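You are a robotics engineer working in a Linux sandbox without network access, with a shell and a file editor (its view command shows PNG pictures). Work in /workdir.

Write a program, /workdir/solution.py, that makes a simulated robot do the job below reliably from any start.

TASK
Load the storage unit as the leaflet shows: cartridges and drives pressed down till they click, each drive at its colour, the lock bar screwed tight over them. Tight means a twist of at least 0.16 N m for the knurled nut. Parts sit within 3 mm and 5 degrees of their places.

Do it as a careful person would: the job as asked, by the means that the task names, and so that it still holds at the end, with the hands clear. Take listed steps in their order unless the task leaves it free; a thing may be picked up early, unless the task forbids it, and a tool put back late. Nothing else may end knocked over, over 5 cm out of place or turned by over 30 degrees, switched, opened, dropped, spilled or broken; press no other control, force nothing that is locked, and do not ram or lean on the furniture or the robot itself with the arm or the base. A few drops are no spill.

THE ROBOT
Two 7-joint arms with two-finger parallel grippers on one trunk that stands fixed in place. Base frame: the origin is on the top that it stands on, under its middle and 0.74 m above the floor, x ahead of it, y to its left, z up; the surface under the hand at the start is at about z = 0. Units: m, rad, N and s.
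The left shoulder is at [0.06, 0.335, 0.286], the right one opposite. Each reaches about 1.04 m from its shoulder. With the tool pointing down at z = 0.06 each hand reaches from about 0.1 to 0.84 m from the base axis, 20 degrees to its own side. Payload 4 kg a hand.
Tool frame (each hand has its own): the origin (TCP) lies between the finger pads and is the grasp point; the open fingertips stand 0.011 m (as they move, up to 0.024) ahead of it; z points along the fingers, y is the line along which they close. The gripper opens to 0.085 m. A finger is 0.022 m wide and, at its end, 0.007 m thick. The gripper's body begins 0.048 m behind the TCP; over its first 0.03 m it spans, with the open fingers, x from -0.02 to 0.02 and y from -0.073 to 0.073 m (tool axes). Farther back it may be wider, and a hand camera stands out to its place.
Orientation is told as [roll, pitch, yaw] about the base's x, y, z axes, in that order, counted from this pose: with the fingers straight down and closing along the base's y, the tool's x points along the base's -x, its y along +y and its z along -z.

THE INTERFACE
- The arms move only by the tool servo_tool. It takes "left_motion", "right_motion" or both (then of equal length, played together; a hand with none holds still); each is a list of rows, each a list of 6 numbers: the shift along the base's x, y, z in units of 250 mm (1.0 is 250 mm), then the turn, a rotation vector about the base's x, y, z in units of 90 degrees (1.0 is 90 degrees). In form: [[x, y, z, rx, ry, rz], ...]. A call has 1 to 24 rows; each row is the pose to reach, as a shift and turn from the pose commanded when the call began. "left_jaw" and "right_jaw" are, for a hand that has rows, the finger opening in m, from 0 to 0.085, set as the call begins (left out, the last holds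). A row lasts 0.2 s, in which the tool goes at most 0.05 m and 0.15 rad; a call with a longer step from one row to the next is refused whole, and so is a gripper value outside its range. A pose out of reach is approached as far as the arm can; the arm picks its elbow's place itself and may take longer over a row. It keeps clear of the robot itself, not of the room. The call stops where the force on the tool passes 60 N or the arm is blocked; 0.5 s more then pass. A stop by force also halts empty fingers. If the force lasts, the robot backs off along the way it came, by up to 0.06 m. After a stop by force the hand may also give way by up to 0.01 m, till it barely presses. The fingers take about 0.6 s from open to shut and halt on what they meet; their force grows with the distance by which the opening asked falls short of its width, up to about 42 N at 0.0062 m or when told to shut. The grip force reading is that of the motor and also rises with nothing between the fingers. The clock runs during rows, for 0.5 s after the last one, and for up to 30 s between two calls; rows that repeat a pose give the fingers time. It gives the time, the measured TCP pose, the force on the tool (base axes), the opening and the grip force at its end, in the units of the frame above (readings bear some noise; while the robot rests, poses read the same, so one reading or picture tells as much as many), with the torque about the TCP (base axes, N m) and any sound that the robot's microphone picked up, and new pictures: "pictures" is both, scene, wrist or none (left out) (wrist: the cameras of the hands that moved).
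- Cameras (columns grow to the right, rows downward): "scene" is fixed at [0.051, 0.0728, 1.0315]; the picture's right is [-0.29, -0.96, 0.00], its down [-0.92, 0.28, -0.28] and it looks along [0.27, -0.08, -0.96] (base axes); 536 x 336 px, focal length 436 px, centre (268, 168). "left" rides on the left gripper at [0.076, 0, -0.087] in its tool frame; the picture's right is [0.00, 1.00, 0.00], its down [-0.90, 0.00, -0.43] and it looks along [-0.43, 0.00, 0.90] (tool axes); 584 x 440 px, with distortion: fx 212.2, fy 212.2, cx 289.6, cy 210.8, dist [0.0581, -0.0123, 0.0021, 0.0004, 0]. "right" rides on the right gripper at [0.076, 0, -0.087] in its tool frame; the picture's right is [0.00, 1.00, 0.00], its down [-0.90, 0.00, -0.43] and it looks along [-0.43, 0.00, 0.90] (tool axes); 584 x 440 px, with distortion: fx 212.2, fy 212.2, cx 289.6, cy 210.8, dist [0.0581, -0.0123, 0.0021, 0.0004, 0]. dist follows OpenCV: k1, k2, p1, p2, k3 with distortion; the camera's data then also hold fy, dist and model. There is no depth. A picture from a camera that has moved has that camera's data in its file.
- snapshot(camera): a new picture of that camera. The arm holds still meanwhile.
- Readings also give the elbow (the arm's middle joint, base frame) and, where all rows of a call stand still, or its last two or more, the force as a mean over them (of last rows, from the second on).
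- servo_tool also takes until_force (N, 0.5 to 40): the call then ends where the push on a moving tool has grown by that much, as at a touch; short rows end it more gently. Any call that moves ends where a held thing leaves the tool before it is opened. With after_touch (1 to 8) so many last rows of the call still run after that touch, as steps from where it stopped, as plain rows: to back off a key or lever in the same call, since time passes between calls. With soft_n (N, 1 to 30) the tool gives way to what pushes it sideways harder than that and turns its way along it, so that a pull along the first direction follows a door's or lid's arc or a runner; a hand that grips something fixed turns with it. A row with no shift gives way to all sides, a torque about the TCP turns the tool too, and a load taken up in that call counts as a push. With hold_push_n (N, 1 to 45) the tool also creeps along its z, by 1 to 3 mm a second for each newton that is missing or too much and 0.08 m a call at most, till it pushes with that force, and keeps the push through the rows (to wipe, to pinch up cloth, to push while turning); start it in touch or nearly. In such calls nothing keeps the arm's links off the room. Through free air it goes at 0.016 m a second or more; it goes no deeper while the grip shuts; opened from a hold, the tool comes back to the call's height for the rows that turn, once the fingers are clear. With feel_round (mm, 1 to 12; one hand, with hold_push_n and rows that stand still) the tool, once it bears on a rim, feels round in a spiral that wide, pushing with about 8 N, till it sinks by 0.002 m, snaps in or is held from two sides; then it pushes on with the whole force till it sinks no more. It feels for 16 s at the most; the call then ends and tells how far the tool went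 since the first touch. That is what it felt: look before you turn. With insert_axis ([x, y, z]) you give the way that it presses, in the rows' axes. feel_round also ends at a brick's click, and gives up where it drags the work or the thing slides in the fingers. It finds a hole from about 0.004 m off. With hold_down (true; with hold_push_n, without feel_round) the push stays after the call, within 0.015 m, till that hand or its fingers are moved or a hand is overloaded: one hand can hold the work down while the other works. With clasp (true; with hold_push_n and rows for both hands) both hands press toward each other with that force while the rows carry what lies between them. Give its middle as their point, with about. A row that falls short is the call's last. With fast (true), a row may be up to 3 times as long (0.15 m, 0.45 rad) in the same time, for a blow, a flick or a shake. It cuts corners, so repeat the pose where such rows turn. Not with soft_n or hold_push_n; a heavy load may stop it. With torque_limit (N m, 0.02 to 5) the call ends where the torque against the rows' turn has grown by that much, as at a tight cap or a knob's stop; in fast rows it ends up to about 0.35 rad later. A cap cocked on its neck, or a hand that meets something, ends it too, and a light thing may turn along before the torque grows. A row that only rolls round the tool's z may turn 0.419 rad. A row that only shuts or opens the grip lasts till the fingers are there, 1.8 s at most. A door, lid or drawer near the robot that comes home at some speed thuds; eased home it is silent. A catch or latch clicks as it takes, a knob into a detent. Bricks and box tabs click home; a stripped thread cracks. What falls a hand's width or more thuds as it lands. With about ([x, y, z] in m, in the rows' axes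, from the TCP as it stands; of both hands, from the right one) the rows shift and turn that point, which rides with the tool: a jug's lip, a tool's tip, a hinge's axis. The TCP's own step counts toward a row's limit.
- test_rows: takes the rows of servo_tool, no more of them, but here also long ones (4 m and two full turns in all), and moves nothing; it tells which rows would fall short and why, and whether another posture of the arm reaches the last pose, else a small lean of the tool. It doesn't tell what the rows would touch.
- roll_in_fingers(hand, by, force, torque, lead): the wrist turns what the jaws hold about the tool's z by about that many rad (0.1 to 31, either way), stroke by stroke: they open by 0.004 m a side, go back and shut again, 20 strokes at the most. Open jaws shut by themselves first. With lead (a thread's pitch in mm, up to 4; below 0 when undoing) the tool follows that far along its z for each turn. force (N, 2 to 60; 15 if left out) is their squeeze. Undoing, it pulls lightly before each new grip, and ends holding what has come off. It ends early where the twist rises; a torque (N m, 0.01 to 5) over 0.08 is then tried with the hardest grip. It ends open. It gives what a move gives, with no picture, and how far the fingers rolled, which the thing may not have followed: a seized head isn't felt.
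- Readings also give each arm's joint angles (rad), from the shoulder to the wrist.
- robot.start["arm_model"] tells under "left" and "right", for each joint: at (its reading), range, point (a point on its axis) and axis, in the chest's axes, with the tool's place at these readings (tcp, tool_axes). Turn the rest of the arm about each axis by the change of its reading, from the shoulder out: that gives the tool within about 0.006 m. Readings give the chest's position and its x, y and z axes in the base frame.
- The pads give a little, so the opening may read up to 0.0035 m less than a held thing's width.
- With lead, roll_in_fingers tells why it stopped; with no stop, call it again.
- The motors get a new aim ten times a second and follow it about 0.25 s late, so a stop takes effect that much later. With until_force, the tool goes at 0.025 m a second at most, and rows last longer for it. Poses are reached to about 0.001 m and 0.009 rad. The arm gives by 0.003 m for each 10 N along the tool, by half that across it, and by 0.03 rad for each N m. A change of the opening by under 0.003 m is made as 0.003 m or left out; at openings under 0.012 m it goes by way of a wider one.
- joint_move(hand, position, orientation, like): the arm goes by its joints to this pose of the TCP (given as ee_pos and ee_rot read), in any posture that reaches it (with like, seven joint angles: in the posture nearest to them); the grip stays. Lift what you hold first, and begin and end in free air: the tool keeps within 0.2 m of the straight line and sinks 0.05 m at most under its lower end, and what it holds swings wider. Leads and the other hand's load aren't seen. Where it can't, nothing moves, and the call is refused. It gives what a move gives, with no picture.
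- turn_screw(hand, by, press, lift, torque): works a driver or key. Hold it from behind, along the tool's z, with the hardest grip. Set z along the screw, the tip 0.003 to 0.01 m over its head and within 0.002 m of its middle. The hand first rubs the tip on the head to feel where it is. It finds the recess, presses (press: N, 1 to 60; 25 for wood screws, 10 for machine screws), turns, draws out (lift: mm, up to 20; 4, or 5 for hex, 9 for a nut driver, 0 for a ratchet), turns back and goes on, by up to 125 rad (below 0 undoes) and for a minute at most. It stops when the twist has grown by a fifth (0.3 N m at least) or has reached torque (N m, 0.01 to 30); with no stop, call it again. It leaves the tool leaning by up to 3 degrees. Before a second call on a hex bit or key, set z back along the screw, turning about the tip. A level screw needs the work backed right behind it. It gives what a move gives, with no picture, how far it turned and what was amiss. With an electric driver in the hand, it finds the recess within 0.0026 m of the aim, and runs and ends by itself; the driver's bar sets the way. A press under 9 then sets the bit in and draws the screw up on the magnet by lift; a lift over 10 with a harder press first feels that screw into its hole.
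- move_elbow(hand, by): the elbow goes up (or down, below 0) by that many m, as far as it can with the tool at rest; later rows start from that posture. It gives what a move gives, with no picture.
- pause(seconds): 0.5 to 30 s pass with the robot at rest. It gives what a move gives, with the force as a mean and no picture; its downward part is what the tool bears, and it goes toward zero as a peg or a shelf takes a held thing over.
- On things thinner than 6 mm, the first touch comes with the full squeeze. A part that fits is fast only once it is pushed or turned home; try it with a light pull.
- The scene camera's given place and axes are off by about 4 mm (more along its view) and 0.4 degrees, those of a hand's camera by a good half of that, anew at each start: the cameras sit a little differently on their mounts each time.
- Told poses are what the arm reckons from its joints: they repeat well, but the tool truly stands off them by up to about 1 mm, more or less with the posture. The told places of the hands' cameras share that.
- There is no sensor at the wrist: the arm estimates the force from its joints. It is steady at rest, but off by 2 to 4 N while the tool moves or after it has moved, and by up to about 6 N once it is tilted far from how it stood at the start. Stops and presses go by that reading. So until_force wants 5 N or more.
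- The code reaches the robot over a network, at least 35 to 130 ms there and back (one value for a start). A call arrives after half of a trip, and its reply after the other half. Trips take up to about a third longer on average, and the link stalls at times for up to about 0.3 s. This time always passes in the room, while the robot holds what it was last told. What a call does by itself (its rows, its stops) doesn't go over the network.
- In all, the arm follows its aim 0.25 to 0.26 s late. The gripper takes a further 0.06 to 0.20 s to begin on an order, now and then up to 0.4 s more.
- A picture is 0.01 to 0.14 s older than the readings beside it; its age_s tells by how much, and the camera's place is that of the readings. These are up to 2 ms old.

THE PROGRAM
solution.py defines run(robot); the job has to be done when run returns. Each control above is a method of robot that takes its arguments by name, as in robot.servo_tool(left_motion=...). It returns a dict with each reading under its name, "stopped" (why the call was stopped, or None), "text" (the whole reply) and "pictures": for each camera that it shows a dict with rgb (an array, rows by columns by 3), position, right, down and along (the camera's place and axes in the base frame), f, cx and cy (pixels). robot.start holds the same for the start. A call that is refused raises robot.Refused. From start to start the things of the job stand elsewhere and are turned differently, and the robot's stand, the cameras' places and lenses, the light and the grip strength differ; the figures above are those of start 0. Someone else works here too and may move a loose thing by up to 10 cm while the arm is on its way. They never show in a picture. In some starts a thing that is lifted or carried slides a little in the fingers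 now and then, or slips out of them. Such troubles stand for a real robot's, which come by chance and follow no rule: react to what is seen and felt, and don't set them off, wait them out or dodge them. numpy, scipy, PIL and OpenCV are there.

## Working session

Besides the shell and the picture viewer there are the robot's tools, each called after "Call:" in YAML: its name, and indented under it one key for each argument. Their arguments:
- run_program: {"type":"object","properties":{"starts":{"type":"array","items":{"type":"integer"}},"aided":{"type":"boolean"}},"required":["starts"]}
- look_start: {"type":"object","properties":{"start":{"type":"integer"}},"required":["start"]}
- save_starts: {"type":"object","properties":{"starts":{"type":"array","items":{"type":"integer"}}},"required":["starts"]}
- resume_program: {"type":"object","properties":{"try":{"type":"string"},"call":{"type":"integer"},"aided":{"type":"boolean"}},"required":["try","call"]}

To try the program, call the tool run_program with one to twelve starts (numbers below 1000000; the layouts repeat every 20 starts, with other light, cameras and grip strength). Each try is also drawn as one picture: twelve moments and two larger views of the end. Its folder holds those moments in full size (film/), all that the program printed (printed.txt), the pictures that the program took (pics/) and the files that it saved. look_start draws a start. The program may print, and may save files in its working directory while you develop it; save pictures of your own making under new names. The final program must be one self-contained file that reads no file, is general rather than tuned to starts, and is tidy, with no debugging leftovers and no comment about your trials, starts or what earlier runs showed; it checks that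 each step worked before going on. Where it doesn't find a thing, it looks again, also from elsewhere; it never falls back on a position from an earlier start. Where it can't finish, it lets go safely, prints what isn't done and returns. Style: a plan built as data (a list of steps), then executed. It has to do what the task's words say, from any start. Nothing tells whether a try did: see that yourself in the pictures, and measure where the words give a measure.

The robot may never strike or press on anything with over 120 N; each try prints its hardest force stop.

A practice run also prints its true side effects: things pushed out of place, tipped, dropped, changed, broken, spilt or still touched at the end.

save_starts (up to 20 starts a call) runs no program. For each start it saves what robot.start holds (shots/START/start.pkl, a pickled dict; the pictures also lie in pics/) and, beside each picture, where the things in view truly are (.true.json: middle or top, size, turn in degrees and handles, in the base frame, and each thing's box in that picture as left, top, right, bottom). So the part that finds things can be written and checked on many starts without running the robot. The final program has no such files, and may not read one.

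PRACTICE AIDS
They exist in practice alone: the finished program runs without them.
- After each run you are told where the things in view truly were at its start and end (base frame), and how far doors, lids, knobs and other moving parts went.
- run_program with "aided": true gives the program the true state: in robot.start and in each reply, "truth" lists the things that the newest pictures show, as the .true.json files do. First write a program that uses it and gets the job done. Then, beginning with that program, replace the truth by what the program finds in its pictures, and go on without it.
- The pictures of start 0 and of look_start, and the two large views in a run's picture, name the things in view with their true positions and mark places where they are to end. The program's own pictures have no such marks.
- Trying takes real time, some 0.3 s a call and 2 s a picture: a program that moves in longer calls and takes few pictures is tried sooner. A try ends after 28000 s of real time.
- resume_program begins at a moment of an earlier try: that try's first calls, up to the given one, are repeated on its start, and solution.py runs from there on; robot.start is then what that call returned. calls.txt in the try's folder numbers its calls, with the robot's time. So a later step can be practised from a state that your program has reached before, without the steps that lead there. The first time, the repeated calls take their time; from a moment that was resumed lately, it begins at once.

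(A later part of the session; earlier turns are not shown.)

```bash
cd /workdir; cat src/a_head.py src/b_shapes.py
```

```text
"""Loads the storage unit: two cartridges, four drives, the lock bar and its two nuts.

Every thing is a small model made of boxes and cylinders. The hand cameras find a thing
by its colours and then fit its edges to the picture; grips and set-down places are
chosen by their clearance in that model and by the arm's reach.
Units are metres and radians, except where a name or a comment says mm or degrees.
"""
import contextlib
import copy
import functools
import itertools
import warnings
from collections import Counter, namedtuple

import cv2
import numpy as np
from scipy.spatial.transform import Rotation

MM = 1e-3
EX, EY, EZ = np.eye(3)
DOWN = np.diag([-1.0, 1.0, -1.0])


class Trouble(Exception):
    """An attempt at a step has failed; the step may be tried again."""


# ---------------------------------------------------------------- poses

def pose(position=(0, 0, 0), axes=np.eye(3)):
    T = np.eye(4)
    T[:3, :3], T[:3, 3] = axes, position
    return T


def rotation(vector):
    return cv2.Rodrigues(np.asarray(vector, float))[0]


def turn(axis, degrees):
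    return rotation(unit(axis) * np.radians(degrees))


def unit(v):
    return v / (np.linalg.norm(v, axis=-1, keepdims=True) + 1e-20)


def inverse(T):
    return pose(-T[:3, :3].T @ T[:3, 3], T[:3, :3].T)


def apply(T, points):
    return np.asarray(points) @ T[:3, :3].T + T[:3, 3]


def shifted(T, by):
    return pose(T[:3, 3] + by, T[:3, :3])


def twisted(T, twist, about):
    """T shifted by twist[:3] and turned by the rotation vector twist[3:] about a point."""
    R = rotation(twist[3:])
    return pose(about + twist[:3] + R @ (T[:3, 3] - about), R @ T[:3, :3])


def rotation_between(A, B):
    return cv2.Rodrigues(B[:3, :3] @ A[:3, :3].T)[0].ravel()


def apart(A, B):
    """Distance (m) and angle (degrees) between two poses."""
    return np.linalg.norm(A[:3, 3] - B[:3, 3]), np.degrees(np.linalg.norm(rotation_between(A, B)))


def path_through(poses, step, turn_step):
    """Poses along the straight ways from the first pose through the others."""
    path = []
    for A, B in zip(poses, poses[1:]):
        twist = np.r_[B[:3, 3] - A[:3, 3], rotation_between(A, B)]
        count = int(max(np.linalg.norm(twist[:3]) / step, np.linalg.norm(twist[3:]) / turn_step)) + 1
        path += [twisted(A, twist * (i + 1) / count, A[:3, 3]) for i in range(count)]
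    return path


def swing(a, b):
    """The least rotation that takes the unit vector a to b."""
    axis = np.cross(a, b) + 1e-9 * np.cross(a, (1, 2, 3))
    return turn(axis, np.degrees(np.arctan2(np.linalg.norm(axis), a @ b)))


def angle(a, b):
    return np.degrees(np.arccos(np.clip(a @ b, -1, 1)))


def heading(T):
    return np.degrees(np.arctan2(T[1, 0], T[0, 0]))


def lean(T):
    """Degrees between a pose's z and straight up."""
    return angle(T[:3, 2], EZ)


def tool_down(position, yaw):
    return pose(position, turn(EZ, yaw) @ DOWN)


# ---------------------------------------------------------------- models of the things

COLOURS = ("plain", "table", "board", "dark", "speck", "grey", "white", "orange", "red", "yellow", "green", "blue")


class Shape:
    """Solids with sampled edges and faces. The builders take mm."""

    def __init__(self, rests=(), flips=(), firm=False):
        self.rests = rests              # orientations in which the thing can lie
        self.flips = [np.eye(4), *flips]  # poses that it is symmetric under
        self.firm = firm                # its model is true to the millimetre and no falling part shifts it
        self.round = False
        self.boxes = np.zeros((0, 2, 3))    # low and high corner of each solid
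        self.colours = []
        self.cylinders = []             # (foot, top, radius, solid)
        self.edges = np.zeros((0, 13))  # point, tangent, normals of its two faces, solid
        self.skin = np.zeros((0, 8))    # point, normal, area, colour
        self.pinches = []               # (frame between two faces that face along its y, size in it, bonus)

    def block(self, low, high, colour="plain"):
        """A box that only hides things and stands in the way."""
        self.boxes = np.r_[self.boxes, [np.sort([low, high], axis=0) * MM]]
        self.colours.append(COLOURS.index(colour))
        self.low, self.high = self.boxes.min((0, 1)), self.boxes.max((0, 1))
        self.middle = (self.low + self.high) / 2
        return self

    def box(self, low, high, colour, step=8, trim=2, weight=1.0, inset=0.0):
        """Rounded edges show `inset` inside the sharp ones."""
        self.block(low, high, colour)
        ends, axes = np.array([low, high], float), np.eye(3)
        for i, j, k in ((0, 1, 2), (1, 2, 0), (2, 0, 1)):
            for a, b in itertools.product((0, 1), repeat=2):
                line = ends + [[inset], [-inset]]
                line[:, j], line[:, k] = line[a, j], line[b, k]
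                self.line(*line, (2 * a - 1) * axes[j], (2 * b - 1) * axes[k], trim)
            size = ends[1] - ends[0]
            counts = np.maximum(2, np.round(size / step)).astype(int)
            u, v = np.meshgrid(*[ends[0, m] + (np.arange(counts[m]) + 0.5) * size[m] / counts[m] for m in (j, k)])
            for a in (0, 1):
                points = ends[a, i] * axes[i] + np.outer(u, axes[j]) + np.outer(v, axes[k])
                self.cover(points, (2 * a - 1) * axes[i], weight * size[j] * size[k] / u.size, colour)
        return self

    def cylinder(self, centre, radius, foot, top, colour):
        x, y = centre
        self.block((x - radius, y - radius, foot), (x + radius, y + radius, top), colour)
        self.cylinders.append((np.array([x, y, foot]) * MM, np.array([x, y, top]) * MM, radius * MM, len(self.boxes) - 1))
        out = spokes(12)
        for z, normal in ((foot, -EZ), (top, EZ)):
            self.ring((x, y, z), radius, normal, rim=True)
            for r in (0.5 * radius, 0.85 * radius):
                self.cover(np.array([x, y, z]) + r * out, normal, np.pi * radius ** 2 / 24, colour)
            level = z - normal[2] * (top - foot) / 4
            self.cover(np.array([x, y, level]) + radius * out, out, np.pi * radius * (top - foot) / 12, colour)
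        return self

    def line(self, a, b, normal, other, trim=1.5):
        a, b = np.asarray(a, float), np.asarray(b, float)
        length = np.linalg.norm(b - a)
        along = np.linspace(trim, length - trim, max(3, int(length / 2.5)))
        self._edge(a + np.outer(along, unit(b - a)), unit(b - a), normal, other)

    def ring(self, centre, radius, normal, rim=False):
        out = spokes(int(np.clip(4 * radius, 12, 40))) @ swing(EZ, np.abs(normal)).T
        self._edge(np.asarray(centre) + radius * out, np.cross(normal, out), normal, out if rim else normal)
        return self

    def _edge(self, points, tangent, normal, other):
        columns = [np.broadcast_to(v, points.shape) for v in (points * MM, tangent, normal, other)]
        self.edges = np.vstack([self.edges, np.c_[np.hstack(columns), np.full(len(points), len(self.boxes) - 1)]])

    def cover(self, points, normal, area, colour):
        rest = np.tile([area * MM * MM, COLOURS.index(colour)], (len(points), 1))
        self.skin = np.vstack([self.skin, np.hstack([points * MM, np.broadcast_to(normal, points.shape), rest])])

    def pinch(self, middle, axes, size, bonus=0.0):
        for flip in (np.eye(4), HALF_TURN):
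            self.pinches.append((pose(np.array(middle) * MM, axes) @ flip, np.array(size) * MM, bonus))

    def joined(self, parts):
        """This shape's solids and edges together with those of others, each at its own shift."""
        whole = Shape()
        for shape, shift in [(self, np.zeros(3)), *parts]:
            whole.edges = np.vstack([whole.edges, shape.edges + np.r_[shift, np.zeros(9), len(whole.boxes)]])
            for box in shape.boxes:
                whole.block(*(box + shift) / MM)
        return whole

    def corners(self):
        return np.array([c for box in self.boxes for c in itertools.product(*box.T)])

    def telling(self):
        """The corners of the last solid that has the thing's most telling colour."""
        return self.boxes[np.flatnonzero(np.equal(self.colours, max(self.colours)))[-1]]

    def hull(self):
        """Points all over the surface, for clearance checks."""
        return np.vstack([self.skin[:, :3], self.edges[::2, :3]])

    def like(self, T, wanted):
        """Of the poses that put the thing where T does, the one turned most like `wanted`."""
        if self.round:
            return pose(T[:3, 3], swing(wanted[:3, 2], T[:3, 2]) @ wanted[:3, :3])
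        return max((T @ flip for flip in self.flips), key=lambda F: np.trace(F[:3, :3].T @ wanted[:3, :3]))


def spokes(count):
    t = np.arange(count) * 2 * np.pi / count
    return np.c_[np.cos(t), np.sin(t), 0 * t]


HALF_TURN = pose(axes=turn(EZ, 180))


def overturned(height):
    return pose((0, 0, height * MM), turn(EY, 180))


def plug_shape(body, handle, colour, handle_colour):
    """A cartridge or drive: x across its width, z from its foot up to its handle."""
    shape = Shape(rests=(np.eye(3), turn(EX, 90), turn(EY, 90)), flips=[HALF_TURN])
    (w, t, h), (hw, ht, hh) = body, handle
    shape.box((-w / 2, -t / 2, 0), (w / 2, t / 2, h), colour, inset=0.5)
    skin = shape.skin
    under = (np.abs(skin[:, :2]) < np.array([hw, ht]) / 2 * MM).all(1) & (skin[:, 5] > 0)
    shape.skin = skin[~under]
    shape.box((-hw / 2, -ht / 2, h), (hw / 2, ht / 2, h + hh), handle_colour, step=6, weight=3, inset=0.25)
    shape.skin = shape.skin[(shape.skin[:, 5] >= 0) | (shape.skin[:, 2] < h * MM / 2)]
    for (width, thickness, height), foot in ((body, 0), (handle, h)):
        shape.pinch((0, 0, foot + height / 2), turn(EZ, 90), (thickness, width, height), bonus=0.2)
        shape.pinch((0, 0, foot + height / 2), np.eye(3), (width, thickness, height))
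    return shape


def repaint(shape, chosen, colour):
    """Gives another colour to a patch of both broad faces; `chosen` takes x and z in mm."""
    skin = shape.skin
    skin[(np.abs(skin[:, 4]) > 0.5) & chosen(skin[:, 0] / MM, skin[:, 2] / MM), 7] = COLOURS.index(colour)
    return shape


def fan_shape():
    shape = plug_shape((62, 26, 89), (34, 12, 15), "grey", "orange")
    for s in (1, -1):
        shape.ring((0, 13 * s, 48), 26.8, s * EY)
    return shape


def drive_shape(colour):
    """Each broad face of a caddy shows the drive's grey plate with a white label on it."""
    shape = plug_shape((73.8, 15, 101.7), (44.1, 13.6, 14.3), colour, colour)
    for s, (x, foot, top) in itertools.product((1, -1), ((33.2, 2, 92.8), (26.2, 26.2, 84.6))):
        corners = np.array([(-x, 7.4 * s, foot), (x, 7.4 * s, foot), (x, 7.4 * s, top), (-x, 7.4 * s, top)])
        for a, b in zip(corners, np.roll(corners, 1, axis=0)):
            shape.line(a, b, s * EY, s * EY, trim=3)
    repaint(shape, lambda x, z: z < 101, "grey")
    shape.skin[shape.skin[:, 7] == COLOURS.index("grey"), 6] *= 0.3
    return shape


POSTS = (60, -60)           # along the case's y, mm
BOARD_TOP, CASE_TOP, SEAT, SHOULDER, STUD_TOP = 6 * MM, 86 * MM, 16 * MM, 133 * MM, 150 * MM
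BAR_HEIGHT, NUT_HEIGHT, THREAD_PITCH = 10 * MM, 14 * MM, 0.8
DRIVES = ("green", "red", "blue", "yellow")
DRIVE_BAYS = (36, 12, -12, -36)
CARTRIDGE_BAYS = {"power": -92, "fan": 92}


def bar_shape():
    shape = Shape(rests=(np.eye(3), turn(EY, 90)), flips=[HALF_TURN, overturned(10), overturned(10) @ HALF_TURN])
    shape.box((-11, -72, 0), (11, 72, 10), "white", step=6, trim=3)
    for y in POSTS:
        shape.ring((0, y, 10), 2.3, EZ).ring((0, y, 0), 2.3, -EZ)
    shape.pinch((0, 0, 5), turn(EZ, 90), (144, 22, 10))
    return shape


def nut_shape():
    """A knurled head on a narrower collar."""
    shape = Shape(rests=(np.eye(3), turn(EX, 90), turn(EX, 180)), flips=[pose(axes=turn(EZ, a)) for a in range(45, 360, 45)])
    shape.round = True
    for yaw in range(0, 180, 15):
        shape.pinch((0, 0, 9), turn(EZ, yaw), (8, 23.6, 10))
    shape.pinch((0, 0, 7), turn(EX, 90), (12, 14, 12))
    shape.cylinder((0, 0), 8, 0, 4, "speck").ring((0, 0, 0), 2.3, -EZ)
    return shape.cylinder((0, 0), 11.8, 4, 14, "speck").ring((0, 0, 14), 2.3, EZ)


def case_shape():
    """The origin is on the table under the case's middle; its labelled front faces -x."""
    shape = Shape(firm=True)
    outline = Shape().box((-52, -116, 6), (52, 116, 86), "dark", step=16, trim=7)
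    shape.edges, shape.skin = outline.edges[outline.edges[:, 2] > 85 * MM], outline.skin
    bays = [(-92, 56.7, 32.6), *((y, 74.7, 15.7) for y in sorted(DRIVE_BAYS)), (92, 62.7, 26.6)]
    shape.block((-52, -116, 6), (52, 116, 16), "dark")
    for (y, length, width), inward in itertools.product(bays, (EX, -EX, EY, -EY)):
        half = np.array([length, width, 0]) / 2
        middle, along = np.array([0, y, 84.5]) - inward * half, np.abs(np.cross(inward, EZ)) * half
        # A bay has a sunken rim; seen from beyond it, the lip above that rim is the edge.
        sight, lip = unit(1.5 * inward + 0.85 * EZ), middle - 0.85 * inward + 1.5 * EZ
        shape.line(middle - along, middle + along, sight, sight)
        shape.line(lip - along, lip + along, -sight, -sight)
    faces = [-116, *(y + s * width / 2 for y, _, width in bays for s in (-1, 1)), 116]
    for near, far in zip(faces[::2], faces[1::2]):
        shape.block((-52, near, 6), (52, far, 86), "dark")
    for s in (1, -1):
        shape.block((37.4 * s, -116, 6), (52 * s, 116, 86), "dark")
        for y, length, width in (bays[0], bays[-1]):
            shape.block((length / 2 * s, y - width / 2, 6), (52 * s, y + width / 2, 86), "dark")
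    for y in POSTS:
        shape.block((-6, y - 6, 86), (6, y + 6, 133), "white").block((-3, y - 3, 133), (3, y + 3, 150), "white")
    return shape


def board_shape():
    """The job board. Its origin is on the table under its middle."""
    shape = Shape(firm=True).block((-160, -420, -1), (160, 420, 6), "board")
    for out, along in ((EX, EY), (-EX, EY), (EY, EX), (-EY, EX)):
        middle, half = out * (160, 420, 0) + 6 * EZ, along * (150, 410, 0)
        shape.line(middle - half, middle + half, EZ, EZ)
    return shape


def nests_shape():
    """The nests and the bar's rests on the board."""
    shape = Shape(firm=True)
    nests = [(35, -180, 62, 26), (35, -270, 56, 32)] + [(0, y, 74, 15) for y in (164, 216, 268, 320)]
    for (x, y, length, width), s in itertools.product(nests, (1, -1)):
        a, b = length / 2 + 1.2, width / 2 + 1.2
        shape.block((x + s * a, y - b - 6.5, 6), (x + s * (a + 6.5), y + b + 6.5, 15), "dark")
        shape.block((x - a, y + s * b, 6), (x + a, y + s * (b + 6.5), 15), "dark")
    for y in (-258, -182):
        shape.block((-93, y - 6, 6), (-57, y + 6, 15), "dark")
    return shape


def leaflet_shape():
    """The leaning sheet, with some room for its sideways place, from its foot on the table."""
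    return Shape().block((0, -255, 0), (150, 255, 300))


def walls_shape():
    """What lies behind and left of the board and is to be kept clear of."""
    return Shape().block((360, -900, 0), (600, 900, 1200)).block((-500, 630, 0), (600, 900, 1200))


def trunk_shape():
    """The camera mast and the two arm bases."""
    shape = Shape().block((-50, -50, 0), (50, 50, 70)).block((-200, -28, 0), (62, 28, 125))
    for y, (a, b) in itertools.product((335, -335), ((50, 20), (36, 36), (20, 50))):
        shape.block((60 - a, y - b, 0), (60 + a, y + b, 340))
    return shape


LEAFLET_ON_BOARD = pose((174 * MM, 0, 0), turn(EY, 27))
SHAPES = {"case": case_shape(), "board": board_shape(), "nests": nests_shape(), "leaflet": leaflet_shape(),
          "walls": walls_shape(), "trunk": trunk_shape(),
          "table": Shape(firm=True).block((-300, -900, -50), (900, 900, 0), "table"),
          "fan": fan_shape(), "power": plug_shape((56.4, 32, 89), (34, 11.6, 15), "white", "dark"),
          "bar": bar_shape(), "nut 1": nut_shape(), "nut 2": nut_shape(),
          **{colour: drive_shape(colour) for colour in DRIVES}}
FULL_OPENING = 0.085


def fingertip(opening):
    """How far the fingertips stand ahead of the TCP; the linkage swings them out as they shut."""
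    return np.sqrt(0.0571 ** 2 - (opening / 2 - 0.005) ** 2) - 0.0327


def gripper_boxes(opening):
    """Palm, wrist, fingers and linkage in the tool's frame: corners and a spacing for points, in mm."""
    y, tip = opening / 2 / MM, fingertip(opening) / MM
    knuckle, elbow = y + 32, max(y + 32, 63 + 0.13 * y)
    boxes = [((-19, -42, -98), (19, 42, -49), 9), ((-42, -42, -135), (42, 42, -94), 17),
             ((-52, -52, -360), (52, 52, -130), 35)]
    for s in (1, -1):
        boxes += [((-11, s * y, tip - 38), (11, s * (y + 7), tip), 6),
                  ((-8, s * (y + 7), tip - 44), (8, s * (y + 13.5), tip - 6), 8),
                  ((-18, s * y, tip - 46), (18, s * (y + 14), tip - 36), 10),
                  ((-19, s * min(y, 22), -85), (19, s * (y + 14), tip - 46), 14),
                  ((-14, s * y, tip - 60), (14, s * (0.7 * knuckle + 0.3 * elbow), tip - 43), 10),
                  ((-15, s * 22, tip - 75), (15, s * (0.3 * knuckle + 0.7 * elbow), tip - 60), 15),
                  ((-15, s * 22, tip - 104), (15, s * elbow, tip - 75), 15)]
    return boxes


def gripper_shape(opening):
    shape = Shape()
    for low, high, _ in gripper_boxes(opening):
        shape.block(low, high)
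    return shape


@functools.lru_cache(maxsize=None)
def gripper_points(opening, width):
    """Points on the gripper and its camera, as wide as at `opening` and as long as when shut on `width`."""
    points = []
    for low, high, step in gripper_boxes(opening) + [((42, -28, -130), (100, 28, -75), 15)]:
        lines = [np.linspace(a, b, int(np.ceil(abs(b - a) / step)) + 1) for a, b in zip(low, high)]
        grid = np.stack(np.meshgrid(*lines), -1).reshape(-1, 3)
        points.append(grid[(np.isclose(grid, low) | np.isclose(grid, high)).any(1)])
    return np.vstack(points) * MM + (fingertip(width) - fingertip(opening)) * EZ


def ray_depth(origins, rays, boxes, margin=0.0):
    """For each box and ray: how far the ray goes till it enters the box; infinite where it misses."""
    origins, slowness = np.atleast_2d(origins), 1 / (np.atleast_2d(rays) + 1e-12)
    near, far = 0, np.inf
    for i in range(3):
        a = (boxes[:, :1, i] - margin - origins[:, i]) * slowness[:, i]
        b = (boxes[:, 1:, i] + margin - origins[:, i]) * slowness[:, i]
        near, far = np.maximum(near, np.minimum(a, b)), np.minimum(far, np.maximum(a, b))
    return np.where(near < far, near, np.inf)


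def clearance(points, poses, things, enough=0.01):
    """For each pose of a set of points: their least distance to the things, up to `enough`; below 0 inside one."""
    poses, points = np.reshape(poses, (-1, 4, 4)), points.astype(np.float32)
    least = np.full(len(poses), enough)
    for (shape, T), first in itertools.product(things, range(0, len(poses), 200)):
        local = (inverse(T) @ poses[first:first + 200]).astype(np.float32)
        x, y, z = (local[:, :3, :3] @ points.T + local[:, :3, 3:]).transpose(1, 0, 2)
        (x0, y0, z0), (x1, y1, z1) = shape.low - enough, shape.high + enough
        near = np.nonzero((x > x0) & (x < x1) & (y > y0) & (y < y1) & (z > z0) & (z < z1))
        if len(near[0]):
            local, distances = np.array([x[near], y[near], z[near]]), []
            for low, high in shape.boxes:
                d = np.maximum(low[:, None] - local, local - high[:, None])
                distances.append(np.linalg.norm(np.maximum(d, 0), axis=0) + np.minimum(d.max(0), 0))
            np.minimum.at(least, first + near[0], np.min(distances, axis=0))
    return least


def floor_under(points, things):
    """The height of the highest level surface under each point."""
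    tops = np.zeros(len(points))
    above = np.c_[points[:, :2], np.full(len(points), 0.2)]
    for shape, T in things:
        if np.abs(T[2, :3]).max() > 0.995:
            tops = np.maximum(tops, 0.2 - ray_depth(apply(inverse(T), above), -T[2, :3], shape.boxes).min(0))
    return tops
```

```bash
cd /workdir; cat src/c_vision.py
```

```text
# ---------------------------------------------------------------- vision

class Camera:
    """A hand camera: its lens, and its place on the tool, which is measured on the case."""

    def __init__(self, picture, tool):
        told = pose(picture["position"], np.c_[picture["right"], picture["down"], picture["along"]])
        self.mount = inverse(tool) @ told
        self.mount[:3, :3] = Rotation.from_matrix(self.mount[:3, :3]).as_matrix()
        self.focal = np.array([picture["f"], picture.get("fy", picture["f"])])
        self.centre = np.array([picture["cx"], picture["cy"]]) - 0.5
        self.dist = np.array(picture.get("dist", np.zeros(5)), float)
        self.size = np.array(picture["rgb"].shape[1::-1])
        # Searches work on maps of half the picture's size, without its distortion.
        self.lens = np.r_[np.c_[np.diag(self.focal), self.centre] / 2, [EZ]]
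        u, v = np.meshgrid(*[np.arange(n // 2) + 0.5 for n in self.size])
        self.rays = np.dstack([u, v, np.ones_like(u)]) @ np.linalg.inv(self.lens).T

    def project(self, points):
        depth = np.maximum(points[..., 2], 1e-3)
        x, y = np.clip(points[..., 0] / depth, -2, 2), np.clip(points[..., 1] / depth, -2, 2)
        k1, k2, p1, p2, k3 = self.dist.tolist()
        r2 = x * x + y * y
        gain = 1 + r2 * (k1 + r2 * (k2 + r2 * k3))
        bent = np.stack([x * gain + 2 * p1 * x * y + p2 * (r2 + 2 * x * x),
                         y * gain + p1 * (r2 + 2 * y * y) + 2 * p2 * x * y], -1)
        return bent * self.focal + self.centre


def ramp(x, zero, one):
    return np.clip((x - zero) / (one - zero), 0, 1)


HUES = {"red": -31, "orange": -57, "yellow": -83, "green": -168, "blue": 121}      # degrees


def memberships(rgb, board, colours):
    """How well each pixel fits each of some colours (0 to 1), judged against the board's own colour."""
    r, g, b = np.moveaxis(np.log((rgb + 8) / (board + 8)), -1, 0)
    light, blue, red = (r + g + b) / 3, b - (r + g) / 2, r - g
    drab = ramp(np.abs(red + 0.03), 0.22, 0.13) * ramp(np.abs(blue - 0.1), 0.3, 0.2)
    neutral, black = drab * ramp(blue, 0.02, 0.06), drab * ramp(light, -0.8, -1.1)
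    dark, glare = np.maximum(black, neutral * ramp(light, -0.1, -0.3)), ramp(rgb.min(-1), 235, 250)
    found = {"dark": dark, "speck": dark, "grey": np.max([black, neutral, glare], axis=0),
             "white": np.maximum(neutral * ramp(light, -0.9, -0.6), glare)}
    tint = red + 0.06 + 1j * (blue - 0.17)
    vivid = ramp(np.abs(tint), 0.28, 0.45) * ramp(light, -1.7, -1.35)
    for name in HUES.keys() & set(colours):
        found[name] = vivid * ramp(np.abs(np.angle(tint / np.exp(1j * np.radians(HUES[name])), deg=True)), 16, 10)
    return np.stack([found[name] for name in colours])


def blurred(image, sigma):
    return cv2.GaussianBlur(image, (0, 0), sigma)


def grown(mask, pixels):
    return cv2.dilate(mask.astype(np.uint8), np.ones((2 * pixels + 1,) * 2, np.uint8)) > 0


class View:
    """A picture together with the pose of the hand that took it."""

    def __init__(self, camera, rgb, tool, opening):
        self.camera, self.tool, self.opening = camera, tool, opening
        self.rgb = np.asarray(rgb, np.float32)
        self.hand = (gripper_shape(opening), tool)

    @property
    def eye(self):
        return self.tool @ self.camera.mount

    def project(self, points):
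        return self.camera.project(apply(inverse(self.eye), points))

    def sample(self, pixels):
        pixels = pixels.astype(np.float32)
        return cv2.remap(self.rgb, pixels[..., 0], pixels[..., 1], cv2.INTER_CUBIC, borderMode=cv2.BORDER_REPLICATE)

    def shrunk(self, image):
        """A full-size image as a map."""
        u, v = np.moveaxis(self.camera.project(self.camera.rays).astype(np.float32), -1, 0)
        return cv2.remap(blurred(image, 0.7), u, v, cv2.INTER_LINEAR, borderMode=cv2.BORDER_REPLICATE)

    def expected(self, things):
        """Maps of the depth and the colour of the known things. Outside the picture the depth is 0."""
        rays = self.camera.rays.reshape(-1, 3) @ self.eye[:3, :3].T
        depth, colour = np.full(len(rays), 9, np.float32), np.zeros(len(rays), int)
        for shape, T in things + [self.hand]:
            origin, local = apply(inverse(T), self.eye[:3, 3]), rays @ T[:3, :3]
            hit = np.flatnonzero(ray_depth(origin, local, np.array([[shape.low, shape.high]]), MM)[0] < depth)
            depths = ray_depth(origin, local[hit], shape.boxes, MM / 2)
            colour[hit] = np.where(depths.min(0) < depth[hit], np.take(shape.colours, depths.argmin(0)), colour[hit])
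            depth[hit] = np.minimum(depth[hit], depths.min(0))
        pixels = self.camera.project(self.camera.rays)
        inside = np.pad(((pixels > 0) & (pixels < self.camera.size - 1)).all(-1)[1:-1, 1:-1], 1)
        return depth.reshape(inside.shape) * inside, colour.reshape(inside.shape) * inside

    def board_colour(self, behind):
        """The colour of the board; if its place isn't known yet, that of the most beige of the bright pixels."""
        small, on_board = self.shrunk(self.rgb), behind == COLOURS.index("board")
        if on_board.sum() > 200:
            return np.median(small[on_board], axis=0)
        bright = small[small.mean(-1) > np.percentile(small.mean(-1), 55)]
        blueness = bright[:, 2] / (bright[:, :2].mean(1) + 1)
        return np.median(bright[blueness < np.percentile(blueness, 35)], axis=0)

    def new_colours(self, behind, colours):
        """Per colour a map of what speaks for (+1) or against (-1) a new thing of it."""
        small = self.shrunk(self.rgb)
        maps = 2 * memberships(small, self.board_colour(behind), colours) - 1
        light = small.mean(-1) + 8
        stands_out = ramp(np.abs(np.log(light / cv2.medianBlur(light.clip(0, 255).astype(np.uint8), 61))), 0.12, 0.3)
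        filled = cv2.morphologyEx(light, cv2.MORPH_CLOSE, cv2.getStructuringElement(cv2.MORPH_ELLIPSE, (21, 21)))
        unknown, on_table = grown(behind == 0, 3), grown(behind == COLOURS.index("table"), 1)
        for i, name in enumerate(colours):
            if name in HUES:
                most = np.where(grown(behind == COLOURS.index(name), 1), 0, np.where(unknown, 0.6, 1))
            else:
                unlike = {"white": ["dark"], "speck": ["white"]}.get(name, []) + ["board", "table"]
                most = 1.0 - (unknown | grown(~np.isin(behind, [COLOURS.index(other) for other in unlike]), 1))
            if name in ("grey", "white"):
                most = np.where(on_table, most * stands_out, most)
            if name == "speck":
                most *= ramp(filled / light, 1.3, 1.8)
            maps[i] = np.minimum(maps[i], most)
        return maps.astype(np.float32)

    def new_edges(self, depth):
        """A map of the edges that the known things don't account for: cosine and sine of twice their angle, strength."""
        smooth = blurred(self.rgb, 0.8)
        doubled = -((cv2.Sobel(smooth, -1, 1, 0) + 1j * cv2.Sobel(smooth, -1, 0, 1)) ** 2).sum(-1)
        strength = (cv2.Canny(smooth.astype(np.uint8), 10, 10, L2gradient=True) > 0) * ramp(np.abs(doubled) ** 0.5, 15, 45)
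        field = np.dstack([np.cos(np.angle(doubled)), np.sin(np.angle(doubled)), np.ones_like(strength)]) * strength[..., None]
        known = np.abs(cv2.Laplacian(1 / (depth + 0.01), -1)) > 0.01
        return self.shrunk(field.astype(np.float32)) * ~known[..., None]

    def edge_points(self, shape, T, things):
        """The points and tangents of the edges that this picture should show."""
        eye = apply(inverse(T), self.eye[:3, 3])
        edges = shape.edges
        sight = unit(eye - edges[:, :3])
        facing = np.sort([(edges[:, 6:9] * sight).sum(1), (edges[:, 9:12] * sight).sum(1)], axis=0)
        edges = edges[(facing[1] > 0.04) & ((facing[0] < 0) | (facing[0] > 0.1))]
        for foot, top, radius, solid in shape.cylinders:
            towards = (eye - foot) * (1, 1, 0)
            if np.linalg.norm(towards) > 1.5 * radius:
                for s in (1, -1):
                    out = turn(EZ, s * np.degrees(np.arccos(radius / np.linalg.norm(towards)))) @ unit(towards)
                    line = np.linspace(foot, top, 7)[1:-1] + radius * out
                    edges = np.vstack([edges, np.c_[line, np.tile([*EZ, *out, *out, solid], (5, 1))]])
        own = edges[:, 12] == np.arange(len(shape.boxes))[:, None]
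        seen = (own | (ray_depth(edges[:, :3], eye - edges[:, :3], shape.boxes, -MM / 4) > 1)).all(0)
        points, tangents = apply(T, edges[seen, :3]), edges[seen, 3:6] @ T[:3, :3].T
        pixels = self.project(points)
        seen = ((pixels > 6) & (pixels < self.camera.size - 6)).all(1)
        camera = self.eye[:3, 3]
        clear = points + 3 * MM * unit(camera - points)
        for other, at in things + [self.hand]:
            start, eye = (clear - at[:3, 3]) @ at[:3, :3], (camera - at[:3, 3]) @ at[:3, :3]
            span = np.vstack([start, eye])
            between = ((other.boxes[:, 0] < span.max(0) + MM) & (other.boxes[:, 1] > span.min(0) - MM)).all(1)
            if between.any():
                seen &= (ray_depth(start, eye - start, other.boxes[between], MM / 2) > 1).all(0)
        return points[seen], tangents[seen]

    def edge_offsets(self, points, tangents, reach):
        """For each edge point: its normal in the picture, the way to the edge along it, and its contrast."""
        pixels = self.project(points)
        along = unit(self.project(points + MM * tangents) - pixels)
        normals = along[:, ::-1] * (-1, 1)
        steps = np.arange(-reach - 1, reach + 1.01, 0.25)
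        line = pixels[:, None] + steps[:, None] * normals[:, None]
        profile = sum(self.sample(line + k * along[:, None]) for k in (-1, 0, 1)) / 3
        slope, steps = np.linalg.norm(profile[:, 4:] - profile[:, :-4], axis=2), steps[3:-3]
        before, here, after = slope[:, :-2], slope[:, 1:-1], slope[:, 2:]
        peaks = (here >= before) & (here > after)
        best = (peaks * np.sqrt(here) * np.exp(-0.5 * (steps / (0.7 * reach)) ** 2)).argmax(1)
        before, here, after, peak = (v[np.arange(len(points)), best] for v in (before, here, after, peaks))
        offsets = steps[best] + np.clip(0.125 * (before - after) / (before - 2 * here + after - 1e-6), -0.2, 0.2)
        return normals, offsets, here * peak


FREE = np.array([8 * MM] * 3 + [0.15] * 3)
LEANING = np.array([8 * MM, 8 * MM, 0.2 * MM, 0.15, 0.15, 0.15])
UPRIGHT = np.array([8 * MM] * 3 + [1e-5, 1e-5, 0.15])
RESTING = np.array([8 * MM, 8 * MM, 1e-5, 1e-5, 1e-5, 0.15])


def fit(views, shape, T, things, slack, axes=np.eye(3), reaches=(4, 3, 2, 1.5, 1.5), calibrate=False):
    """Moves a pose till the thing's edges lie on the pictures' edges.

    `slack` is how far it may be off along and about `axes`. With `calibrate` the camera's
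    place on the tool is fitted too. Gives the pose and the share of edges that were found.
    """
    frame = np.kron(np.eye(2), axes)
    stiffness = np.diag(1 / np.r_[slack, [4 * MM] * 3, [0.01] * 3 if calibrate else [1.0] * 3] ** 2)
    moved, support = np.zeros(12), 0.0
    for reach in reaches:
        rows, offsets, contrasts, about = [], [], [], apply(T, shape.middle)
        for view in views:
            points, tangents = view.edge_points(shape, T, things)
            if len(points):
                normals, offset, contrast = view.edge_offsets(points, tangents, reach)
                pixels = view.project(points)
                pull = np.stack([((view.project(points + 1e-5 * e) - pixels) * normals).sum(1) / 1e-5
                                 for e in np.eye(3)], 1)
                on_thing = np.c_[pull, np.cross(points - about, pull)] @ frame
                on_eye = -np.c_[pull, np.cross(points - view.eye[:3, 3], pull)] @ np.kron(np.eye(2), view.tool[:3, :3])
                rows.append(np.c_[on_thing, on_eye * calibrate])
                offsets.append(offset)
                contrasts.append(contrast)
        if sum(map(len, rows)) < 15:
            return T, 0.0
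        rows, offsets, contrasts = np.vstack(rows), np.concatenate(offsets), np.concatenate(contrasts)
        trust, step = ramp(contrasts, 5, 25), np.zeros(12)
        for _ in range(4):
            weights = trust / (1 + ((offsets - rows @ step) / (0.3 * reach)) ** 2)
            step = np.linalg.solve(rows.T * weights @ rows + stiffness, rows.T * weights @ offsets - stiffness @ moved)
        moved += step
        T = twisted(T, frame @ step[:6], about)
        if calibrate:
            camera = views[0].camera
            camera.mount = twisted(camera.mount, step[6:], camera.mount[:3, 3])
        support = np.mean((contrasts > 8) & (np.abs(offsets - rows @ step) < 0.9))
    return T, support


class Clues:
    """Scores poses of a thing by how well its colours and edges match what is new in some pictures."""

    def __init__(self, views, shape, things):
        self.shape, self.views = shape, views
        self.skin = shape.skin.astype(np.float32)
        palette, self.tones = np.unique(shape.skin[:, 7].astype(int), return_inverse=True)
        self.edges = shape.edges[::1 + len(shape.edges) // 130].astype(np.float32)
        self.depths, behind = zip(*(view.expected(things) for view in views))
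        self.colours = [view.new_colours(known, [COLOURS[i] for i in palette]) for view, known in zip(views, behind)]
        self.fields = [view.new_edges(depth) for view, depth in zip(views, self.depths)]
        self.lenses = [view.camera.lens @ inverse(view.eye)[:3] for view in views]
        self.spread_maps = {}

    def spread_out(self, index, spread):
        """One picture's maps, with colours and edges reaching `spread` pixels farther, for rough poses."""
        if (index, spread) not in self.spread_maps:
            reach, sigma = np.ones((2 * (spread // 2) + 1,) * 2), 0.6 + spread / 2
            colours = np.array([blurred(cv2.dilate(m, reach), 0.6 + spread / 3) for m in self.colours[index]])
            cosines, sines, strength = cv2.split(blurred(self.fields[index], sigma) * 5 * float(np.hypot(sigma, 0.5)))
            self.spread_maps[index, spread] = colours, cosines / np.maximum(strength, 1), sines / np.maximum(strength, 1)
        return self.spread_maps[index, spread]

    def mapped(self, index, poses, points, weight=1):
        """Points (or directions, with weight 0) of a thing in these poses, in a map's homogeneous coordinates."""
        rows = (self.lenses[index] @ poses).transpose(1, 0, 2).reshape(-1, 4).astype(np.float32)
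        return (rows[:, :3] @ points.T + weight * rows[:, 3:]).reshape(3, len(poses), -1)

    def sighted(self, index, poses, points):
        """Where the points of a thing in these poses fall on a map, and whether known things leave them in sight."""
        x, y, z = self.mapped(index, poses, points)
        depth, z = self.depths[index], np.maximum(z, 0.02)
        u, v = x / z, y / z
        cells = v.astype(np.int32).clip(0, depth.shape[0] - 1) * depth.shape[1] + u.astype(np.int32).clip(0, depth.shape[1] - 1)
        return cells, z < depth.take(cells) + 6 * MM, u, v

    def facing(self, index, poses, points, normals):
        eyes = np.einsum("pij,pi->pj", poses[:, :3, :3], self.views[index].eye[:3, 3] - poses[:, :3, 3])
        distances = np.linalg.norm(eyes - self.shape.middle, axis=1, keepdims=True)
        return np.float32(np.c_[eyes, -np.ones(len(eyes))] / distances) @ np.c_[normals, (points * normals).sum(1)].T

    def painted(self, index, poses, spread):
        """For each point of the skin: how its colour matches, and how much of it shows."""
        skin, colours = self.skin, self.spread_out(index, spread)[0]
        cells, shown, _, _ = self.sighted(index, poses, skin[:, :3])
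        areas = np.maximum(self.facing(index, poses, skin[:, :3], skin[:, 3:6]), 0) * shown * skin[:, 6]
        return colours.take(cells + self.tones.astype(np.int32) * colours[0].size), areas

    def outlined(self, index, poses, spread):
        """For each point of the edges: how well the picture has an edge there that runs the same way."""
        points, (_, cosines, sines) = self.edges[:, :3], self.spread_out(index, spread)
        cells, shown, u, v = self.sighted(index, poses, points)
        dx, dy, dz = self.mapped(index, poses, self.edges[:, 3:6], 0)
        shown &= np.maximum(*(self.facing(index, poses, points, self.edges[:, i:i + 3]) for i in (6, 9))) > 0.1
        du, dv = dx - u * dz, dy - v * dz
        return shown * (cosines.take(cells) * (du * du - dv * dv) + sines.take(cells) * 2 * du * dv) / (du * du + dv * dv + 400)

    def __call__(self, poses, spread=0):
        total = np.zeros(len(poses))
        for index, first in itertools.product(range(len(self.views)), range(0, len(poses), 100)):
            some = poses[first:first + 100]
            match, areas = self.painted(index, some, spread)
            total[first:first + 100] += 4 * (match * areas).sum(1) / self.skin[:, 6].sum()
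            total[first:first + 100] += EDGE_WEIGHT * self.outlined(index, some, spread).mean(1)
        return total / len(self.views)

    def identity(self, T):
        """How well the thing's most telling colour shows where it should, from -1 to 1."""
        match, areas = np.hstack([self.painted(index, T[None], 2) for index in range(len(self.views))])
        areas = areas * (self.tones == self.tones.max())
        return (match * areas).sum() / (areas.sum() + 50 * MM * MM)

    def likely(self, spots, count):
        """Those of the spots around which the pictures show most of the thing's most telling colour."""
        total = np.zeros(len(spots))
        low, high = self.shape.telling()
        for index, maps in enumerate(self.colours):
            match, sigma = maps[-1], 130 * (high - low).min()
            votes = blurred(np.maximum(match, 0.1 * match + 0.1), sigma) - 0.5 * blurred(np.maximum(match, 0), 3 * sigma)
            nearer = spots + (high - low).max() / 2 * unit(self.views[index].eye[:3, 3] - spots)
            cells, shown, _, _ = self.sighted(index, np.eye(4)[None], nearer.astype(np.float32))
            total += (votes.take(cells) * shown)[0]
        return spots[np.argsort(0.3 * spots[:, 2] - total)[:count]]

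    def climb(self, poses, slack, spread=0, rounds=8, count=80):
        """A random search around each of some poses, in ever smaller steps."""
        for scale in 0.75 ** np.arange(rounds):
            size = (len(poses), count, 6)
            twists = CHANCE.normal(size=size) * slack * scale * (CHANCE.random(size) < 0.4)
            twists[:, 0] = 0
            tries, twists = np.repeat(np.array(poses), count, axis=0), twists.reshape(-1, 6)
            pivots = tries[:, :3, :3] @ CHANCE.choice(self.edges[:, :3], len(tries))[..., None]
            turns = Rotation.from_rotvec(twists[:, 3:]).as_matrix()
            tries[:, :3, 3] += twists[:, :3] + (pivots - turns @ pivots)[..., 0]
            tries[:, :3, :3] = turns @ tries[:, :3, :3]
            poses = tries[self(tries, spread).reshape(size[:2]).argmax(1) + count * np.arange(len(poses))]
        return poses

    def best(self, poses, count, spread=0):
        """The best of some poses, leaving out those that are much like a better one."""
        chosen = []
        for T in poses[np.argsort(-self(poses, spread))[:1000]]:
            if len(chosen) < count and all(differ(self.shape, T, other, 0.012, 22) for other in chosen):
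                chosen.append(T)
        return chosen


CHANCE = np.random.default_rng(0)
EDGE_WEIGHT = 3.5
Sighting = namedtuple("Sighting", "pose support flat")
LEAST_SUPPORT = 0.5
LEANINGS = (*(turn(EX, a) for a in (20, 45, 70, 110, 135, 160)), *(turn(EY, a) for a in (30, 60, 120, 150)))
SKEWS = tuple(turn(EX, a) @ turn(EZ, b) for a in (30, 60, 90, 120, 150) for b in (35, -35, 65, -65))


def lowest(shape, T):
    return apply(T, shape.hull())[:, 2].min()


def settled(shape, T, things):
    """The nearest pose that rests flat on what is under it, or None if T clearly leans or hovers."""
    up = T[2, :3]
    axis = np.eye(3)[np.abs(up).argmax()] * np.sign(up[np.abs(up).argmax()])
    if shape.round and abs(up[2]) < 0.7:
        axis = unit(up * (1, 1, 0))
    if angle(up, axis) > (40 if shape.round else 20):
        return None
    R = swing(T[:3, :3] @ axis, EZ) @ T[:3, :3]
    T = pose(apply(T, shape.middle) - R @ shape.middle, R)
    foot, floors = lowest(shape, T), floor_under(apply(T, shape.hull()), things).round(4)
    for level in sorted(np.unique(floors), key=lambda level: abs(level - foot)):
        borne = (shape.hull()[floors == level] - shape.middle) @ R[:2].T @ spokes(16)[:, :2].T
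        if abs(level - foot) < 10 * MM and borne.max(0).min() > -2 * MM:
            return shifted(T, (level - foot) * EZ)
    return None


def bearing(shape, T, things):
    """T raised or lowered a little, so that it just bears on something."""
    poses = [shifted(T, lift * MM * EZ) for lift in np.arange(-12, 12, 0.5)]
    under = [(other, at) for other, at in things if other.firm or clearance(shape.hull(), poses, [(other, at)]).max() > 0]
    room = clearance(shape.hull(), poses, under)
    return poses[np.argmax(room >= min(0, room.max()) - 0.5 * MM)]


def free_fit(views, shape, T, things):
    """The edge fit of a thing that may be turned any way, begun anew nearby while it fits only fairly."""
    middle = apply(T, shape.middle)
    # A round thing looks much the same when it is tilted to the other side of the line of sight.
    starts = [T] + [twisted(T, np.r_[0, 0, 0, 0.55 * axis], middle) for axis in spokes(6) if shape.round]
    best = max((fit(views, shape, start, things, FREE) for start in starts), key=lambda f: f[1])
    for _ in range(0 if shape.round else 8):
        if 0.4 < best[1] < 0.85:
            start = twisted(best[0], CHANCE.normal(size=6) * FREE / 4, middle)
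            best = max(best, fit(views, shape, start, things, FREE), key=lambda f: f[1])
    return best


def refine(views, shape, T, things):
    """The edge fit of a loose thing. It is taken to rest flat unless leaning fits clearly better."""
    options = [(0, Sighting(T, 0.0, False))]

    def consider(bonus, at, support, flat):
        sunk = -clearance(shape.hull(), at, [(other, place) for other, place in things if other.firm])[0] / MM
        if clearance(shape.middle[None], at, things)[0] >= 0:
            options.append((bonus + support - 0.05 * max(0, sunk - 1) - (sunk > 3), Sighting(at, support, flat)))

    def consider_flat(start):
        flat = settled(shape, start, things)
        if flat is not None:
            # An overturned nut shows all the edges of an upright one, and its collar besides.
            consider(0.16 + 0.12 * (shape.round and lean(flat) > 135), *fit(views, shape, flat, things, RESTING), True)

    ways_up = (T, T @ overturned(shape.high[2] / MM)) if shape.round else (T,)
    for way_up in ways_up:
        consider_flat(way_up)
    for way_up in ways_up if max(merit for merit, _ in options) < 1.03 else ():
        free, support = free_fit(views, shape, way_up, things)
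        consider(0, free, support, False)
        consider_flat(free)
        for _ in range(2):
            free, support = fit(views, shape, bearing(shape, free, things), things, LEANING, reaches=(3, 2, 1.5))
        consider(0.05, free, support, False)
    return max(options, key=lambda option: option[0])[1]


def laid_out(shape, rest, anchors, count):
    """Poses in which a thing, turned as `rest` and to any side, has its telling colour at some of the anchors."""
    batches, odds = [], 1 / (np.arange(len(anchors)) + count / 3)
    for yaw in np.arange(0, 360 if abs(rest[2, 2]) < 0.99 else 1 if shape.round else 180, 15):
        chosen = CHANCE.choice(anchors, min(count, len(anchors)), replace=False, p=odds / odds.sum())
        batch = np.tile(pose(axes=turn(EZ, yaw) @ rest), (len(chosen), 1, 1))
        batch[:, :3, 3] = chosen - batch[0, :3, :3] @ shape.telling().mean(0)
        batches.append(batch)
    return np.concatenate(batches)


def resting_guesses(clues, spots):
    """Poses that rest flat on the spots."""
    shape, batches = clues.shape, []
    for rest in shape.rests:
        height = -lowest(shape, pose(-rest @ shape.telling().mean(0), rest))
        count = 4000 if shape.round and abs(rest[2, 2]) > 0.99 else 150
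        batches.append(laid_out(shape, rest, clues.likely(spots + height * EZ, count), count))
    rough = clues.best(np.concatenate(batches), 30, 2)
    return clues.best(clues.climb(clues.climb(rough, RESTING, 2, 4, 40), RESTING / 3, 0, 4, 40), 6)


def leaning_guesses(clues, spots):
    """Poses that are turned any way, anywhere over the spots."""
    shape = clues.shape
    heights = np.arange(7 * MM, CASE_TOP + 0.05 + np.ptp(shape.corners(), axis=0).max(), 7 * MM)
    layers = [np.vstack([spots * (1, 1, 0) + z * EZ for z in some]) for some in np.array_split(heights, 8)]
    anchors = clues.likely(np.vstack([clues.likely(layer, 600) for layer in layers]), 600)
    turns = LEANINGS if shape.round else LEANINGS + SKEWS
    rough = clues.best(np.concatenate([laid_out(shape, rest, anchors, 100) for rest in shape.rests + turns]), 40, 3)
    wide = FREE * (1, 1, 1, 1.5, 1.5, 1.5)
    return clues.best(clues.climb(clues.best(clues.climb(rough, wide, 2, 6), 15, 1), wide / 2, 0, 10), 6)


def search(views, shape, things, spots, enough):
    """Looks for a loose thing that lies or leans on the given spots of floor. Gives its pose, or None.

    The search ends at a pose that rests flat and has the edge support `enough`.
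    """
    clues, found, tried = Clues(views, shape, things), [], []
    for guesses in (resting_guesses, leaning_guesses):
        poses = np.array(guesses(clues, spots))
        if not shape.round:
            poses = np.r_[poses, poses @ overturned(shape.high[2] / MM)]
        scores = clues(poses, 1)
        for T in poses[scores > max(0.15, scores.max() / 2)]:
            if not all(differ(shape, T, other, 2 * MM, 4) for other in tried):
                continue
            sighting = refine(views, shape, T, things)
            tried += [T, sighting.pose]
            score, identity = clues(sighting.pose[None])[0], clues.identity(sighting.pose)
            support = sighting.support - 0.1 * (not sighting.flat)
            log('guess', guesses.__name__, apply(sighting.pose, shape.middle), lean(sighting.pose), sighting.flat, sighting.support, score, identity)
            if support > (LEAST_SUPPORT if identity > 0.4 else 0.7) and score > 0.2 and identity > -0.4:
                found.append((score / 3 + support, sighting.pose))
                if sighting.flat and support > enough and identity > 0.4:
                    return sighting.pose
    return max(found, key=lambda f: f[0], default=(0, None))[1]


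def differ(shape, A, B, distance, degrees):
    A = shape.like(A, B)
    return np.linalg.norm(apply(A, shape.middle) - apply(B, shape.middle)) > distance or apart(A, B)[1] > degrees


def fit_case(views, shape, T, things, slack):
    """The edge fit of the case, also begun a little aside, since its bays look alike."""
    best = fit(views, shape, T, things, slack, reaches=(5, 4, 3, 2, 1.5))
    for _ in range(3):
        if best[1] > 0.85:
            break
        starts = [shifted(best[0], (x * MM, y * MM, 0)) for x in (-9, 0, 9) for y in (-24, -12, 0, 12, 24)]
        found = max((fit(views, shape, start, things, slack, reaches=(6, 4, 3, 2, 1.5)) for start in starts), key=lambda f: f[1])
        if found[1] < best[1] + 0.01:
            break
        best = found
    return best


def find_case(views):
    """The case as the large dark block with bays in its top. Gives its pose and edge support."""
    clues = Clues(views, SHAPES["case"], [(SHAPES[name], np.eye(4)) for name in ("table", "trunk")])
    grid = itertools.product(np.arange(0.18, 0.56, 0.02), np.arange(-0.36, 0.3, 0.02), range(-40, 41, 10))
    poses = np.array([pose((x, y, 0), turn(EZ, yaw)) for x, y, yaw in grid])
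    guesses = clues.best(clues.climb(clues.climb(clues.best(poses, 12, 4), RESTING, 3), RESTING / 2, 1), 3)
    return max((fit_case(views, SHAPES["case"], T, [], UPRIGHT) for T in guesses), key=lambda f: f[1])


def calibrate(views, T, things):
    """Measures where the camera sits on the tool, from views of the case with the hand turned differently."""
    singly = [fit_case([view], SHAPES["case"], T, things, UPRIGHT)[0] for view in views]
    rows = np.vstack([np.c_[np.eye(2), -view.tool[:2, :2]] for view in views])
    solution = np.linalg.lstsq(rows, np.concatenate([S[:2, 3] for S in singly]), rcond=None)[0]
    camera = views[0].camera
    camera.mount = shifted(camera.mount, (*solution[2:], np.mean([S[2, 3] for S in singly])))
    return fit(views, SHAPES["case"], pose((*solution[:2], 0), singly[0][:3, :3]), things, RESTING,
               reaches=(3, 3, 2, 2, 1.5, 1.5), calibrate=True)


def read_labels(view, case, things):
    """The colours of the drive bays' labels on the case's front, in the order of DRIVE_BAYS; None if unclear."""
    patches = np.array([[(-52, y + dy, z) for dy in (-4, 0, 4) for z in (72, 75)] for y in DRIVE_BAYS]) * MM
    board = view.board_colour(view.expected(things)[1])
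    votes = memberships(view.sample(view.project(apply(case, patches))).clip(0), board, DRIVES).mean(-1)
    order = [DRIVES[i] for i in votes.argmax(0)]
    return order if votes.max(0).min() > 0.3 and len(set(order)) == len(DRIVES) else None
```

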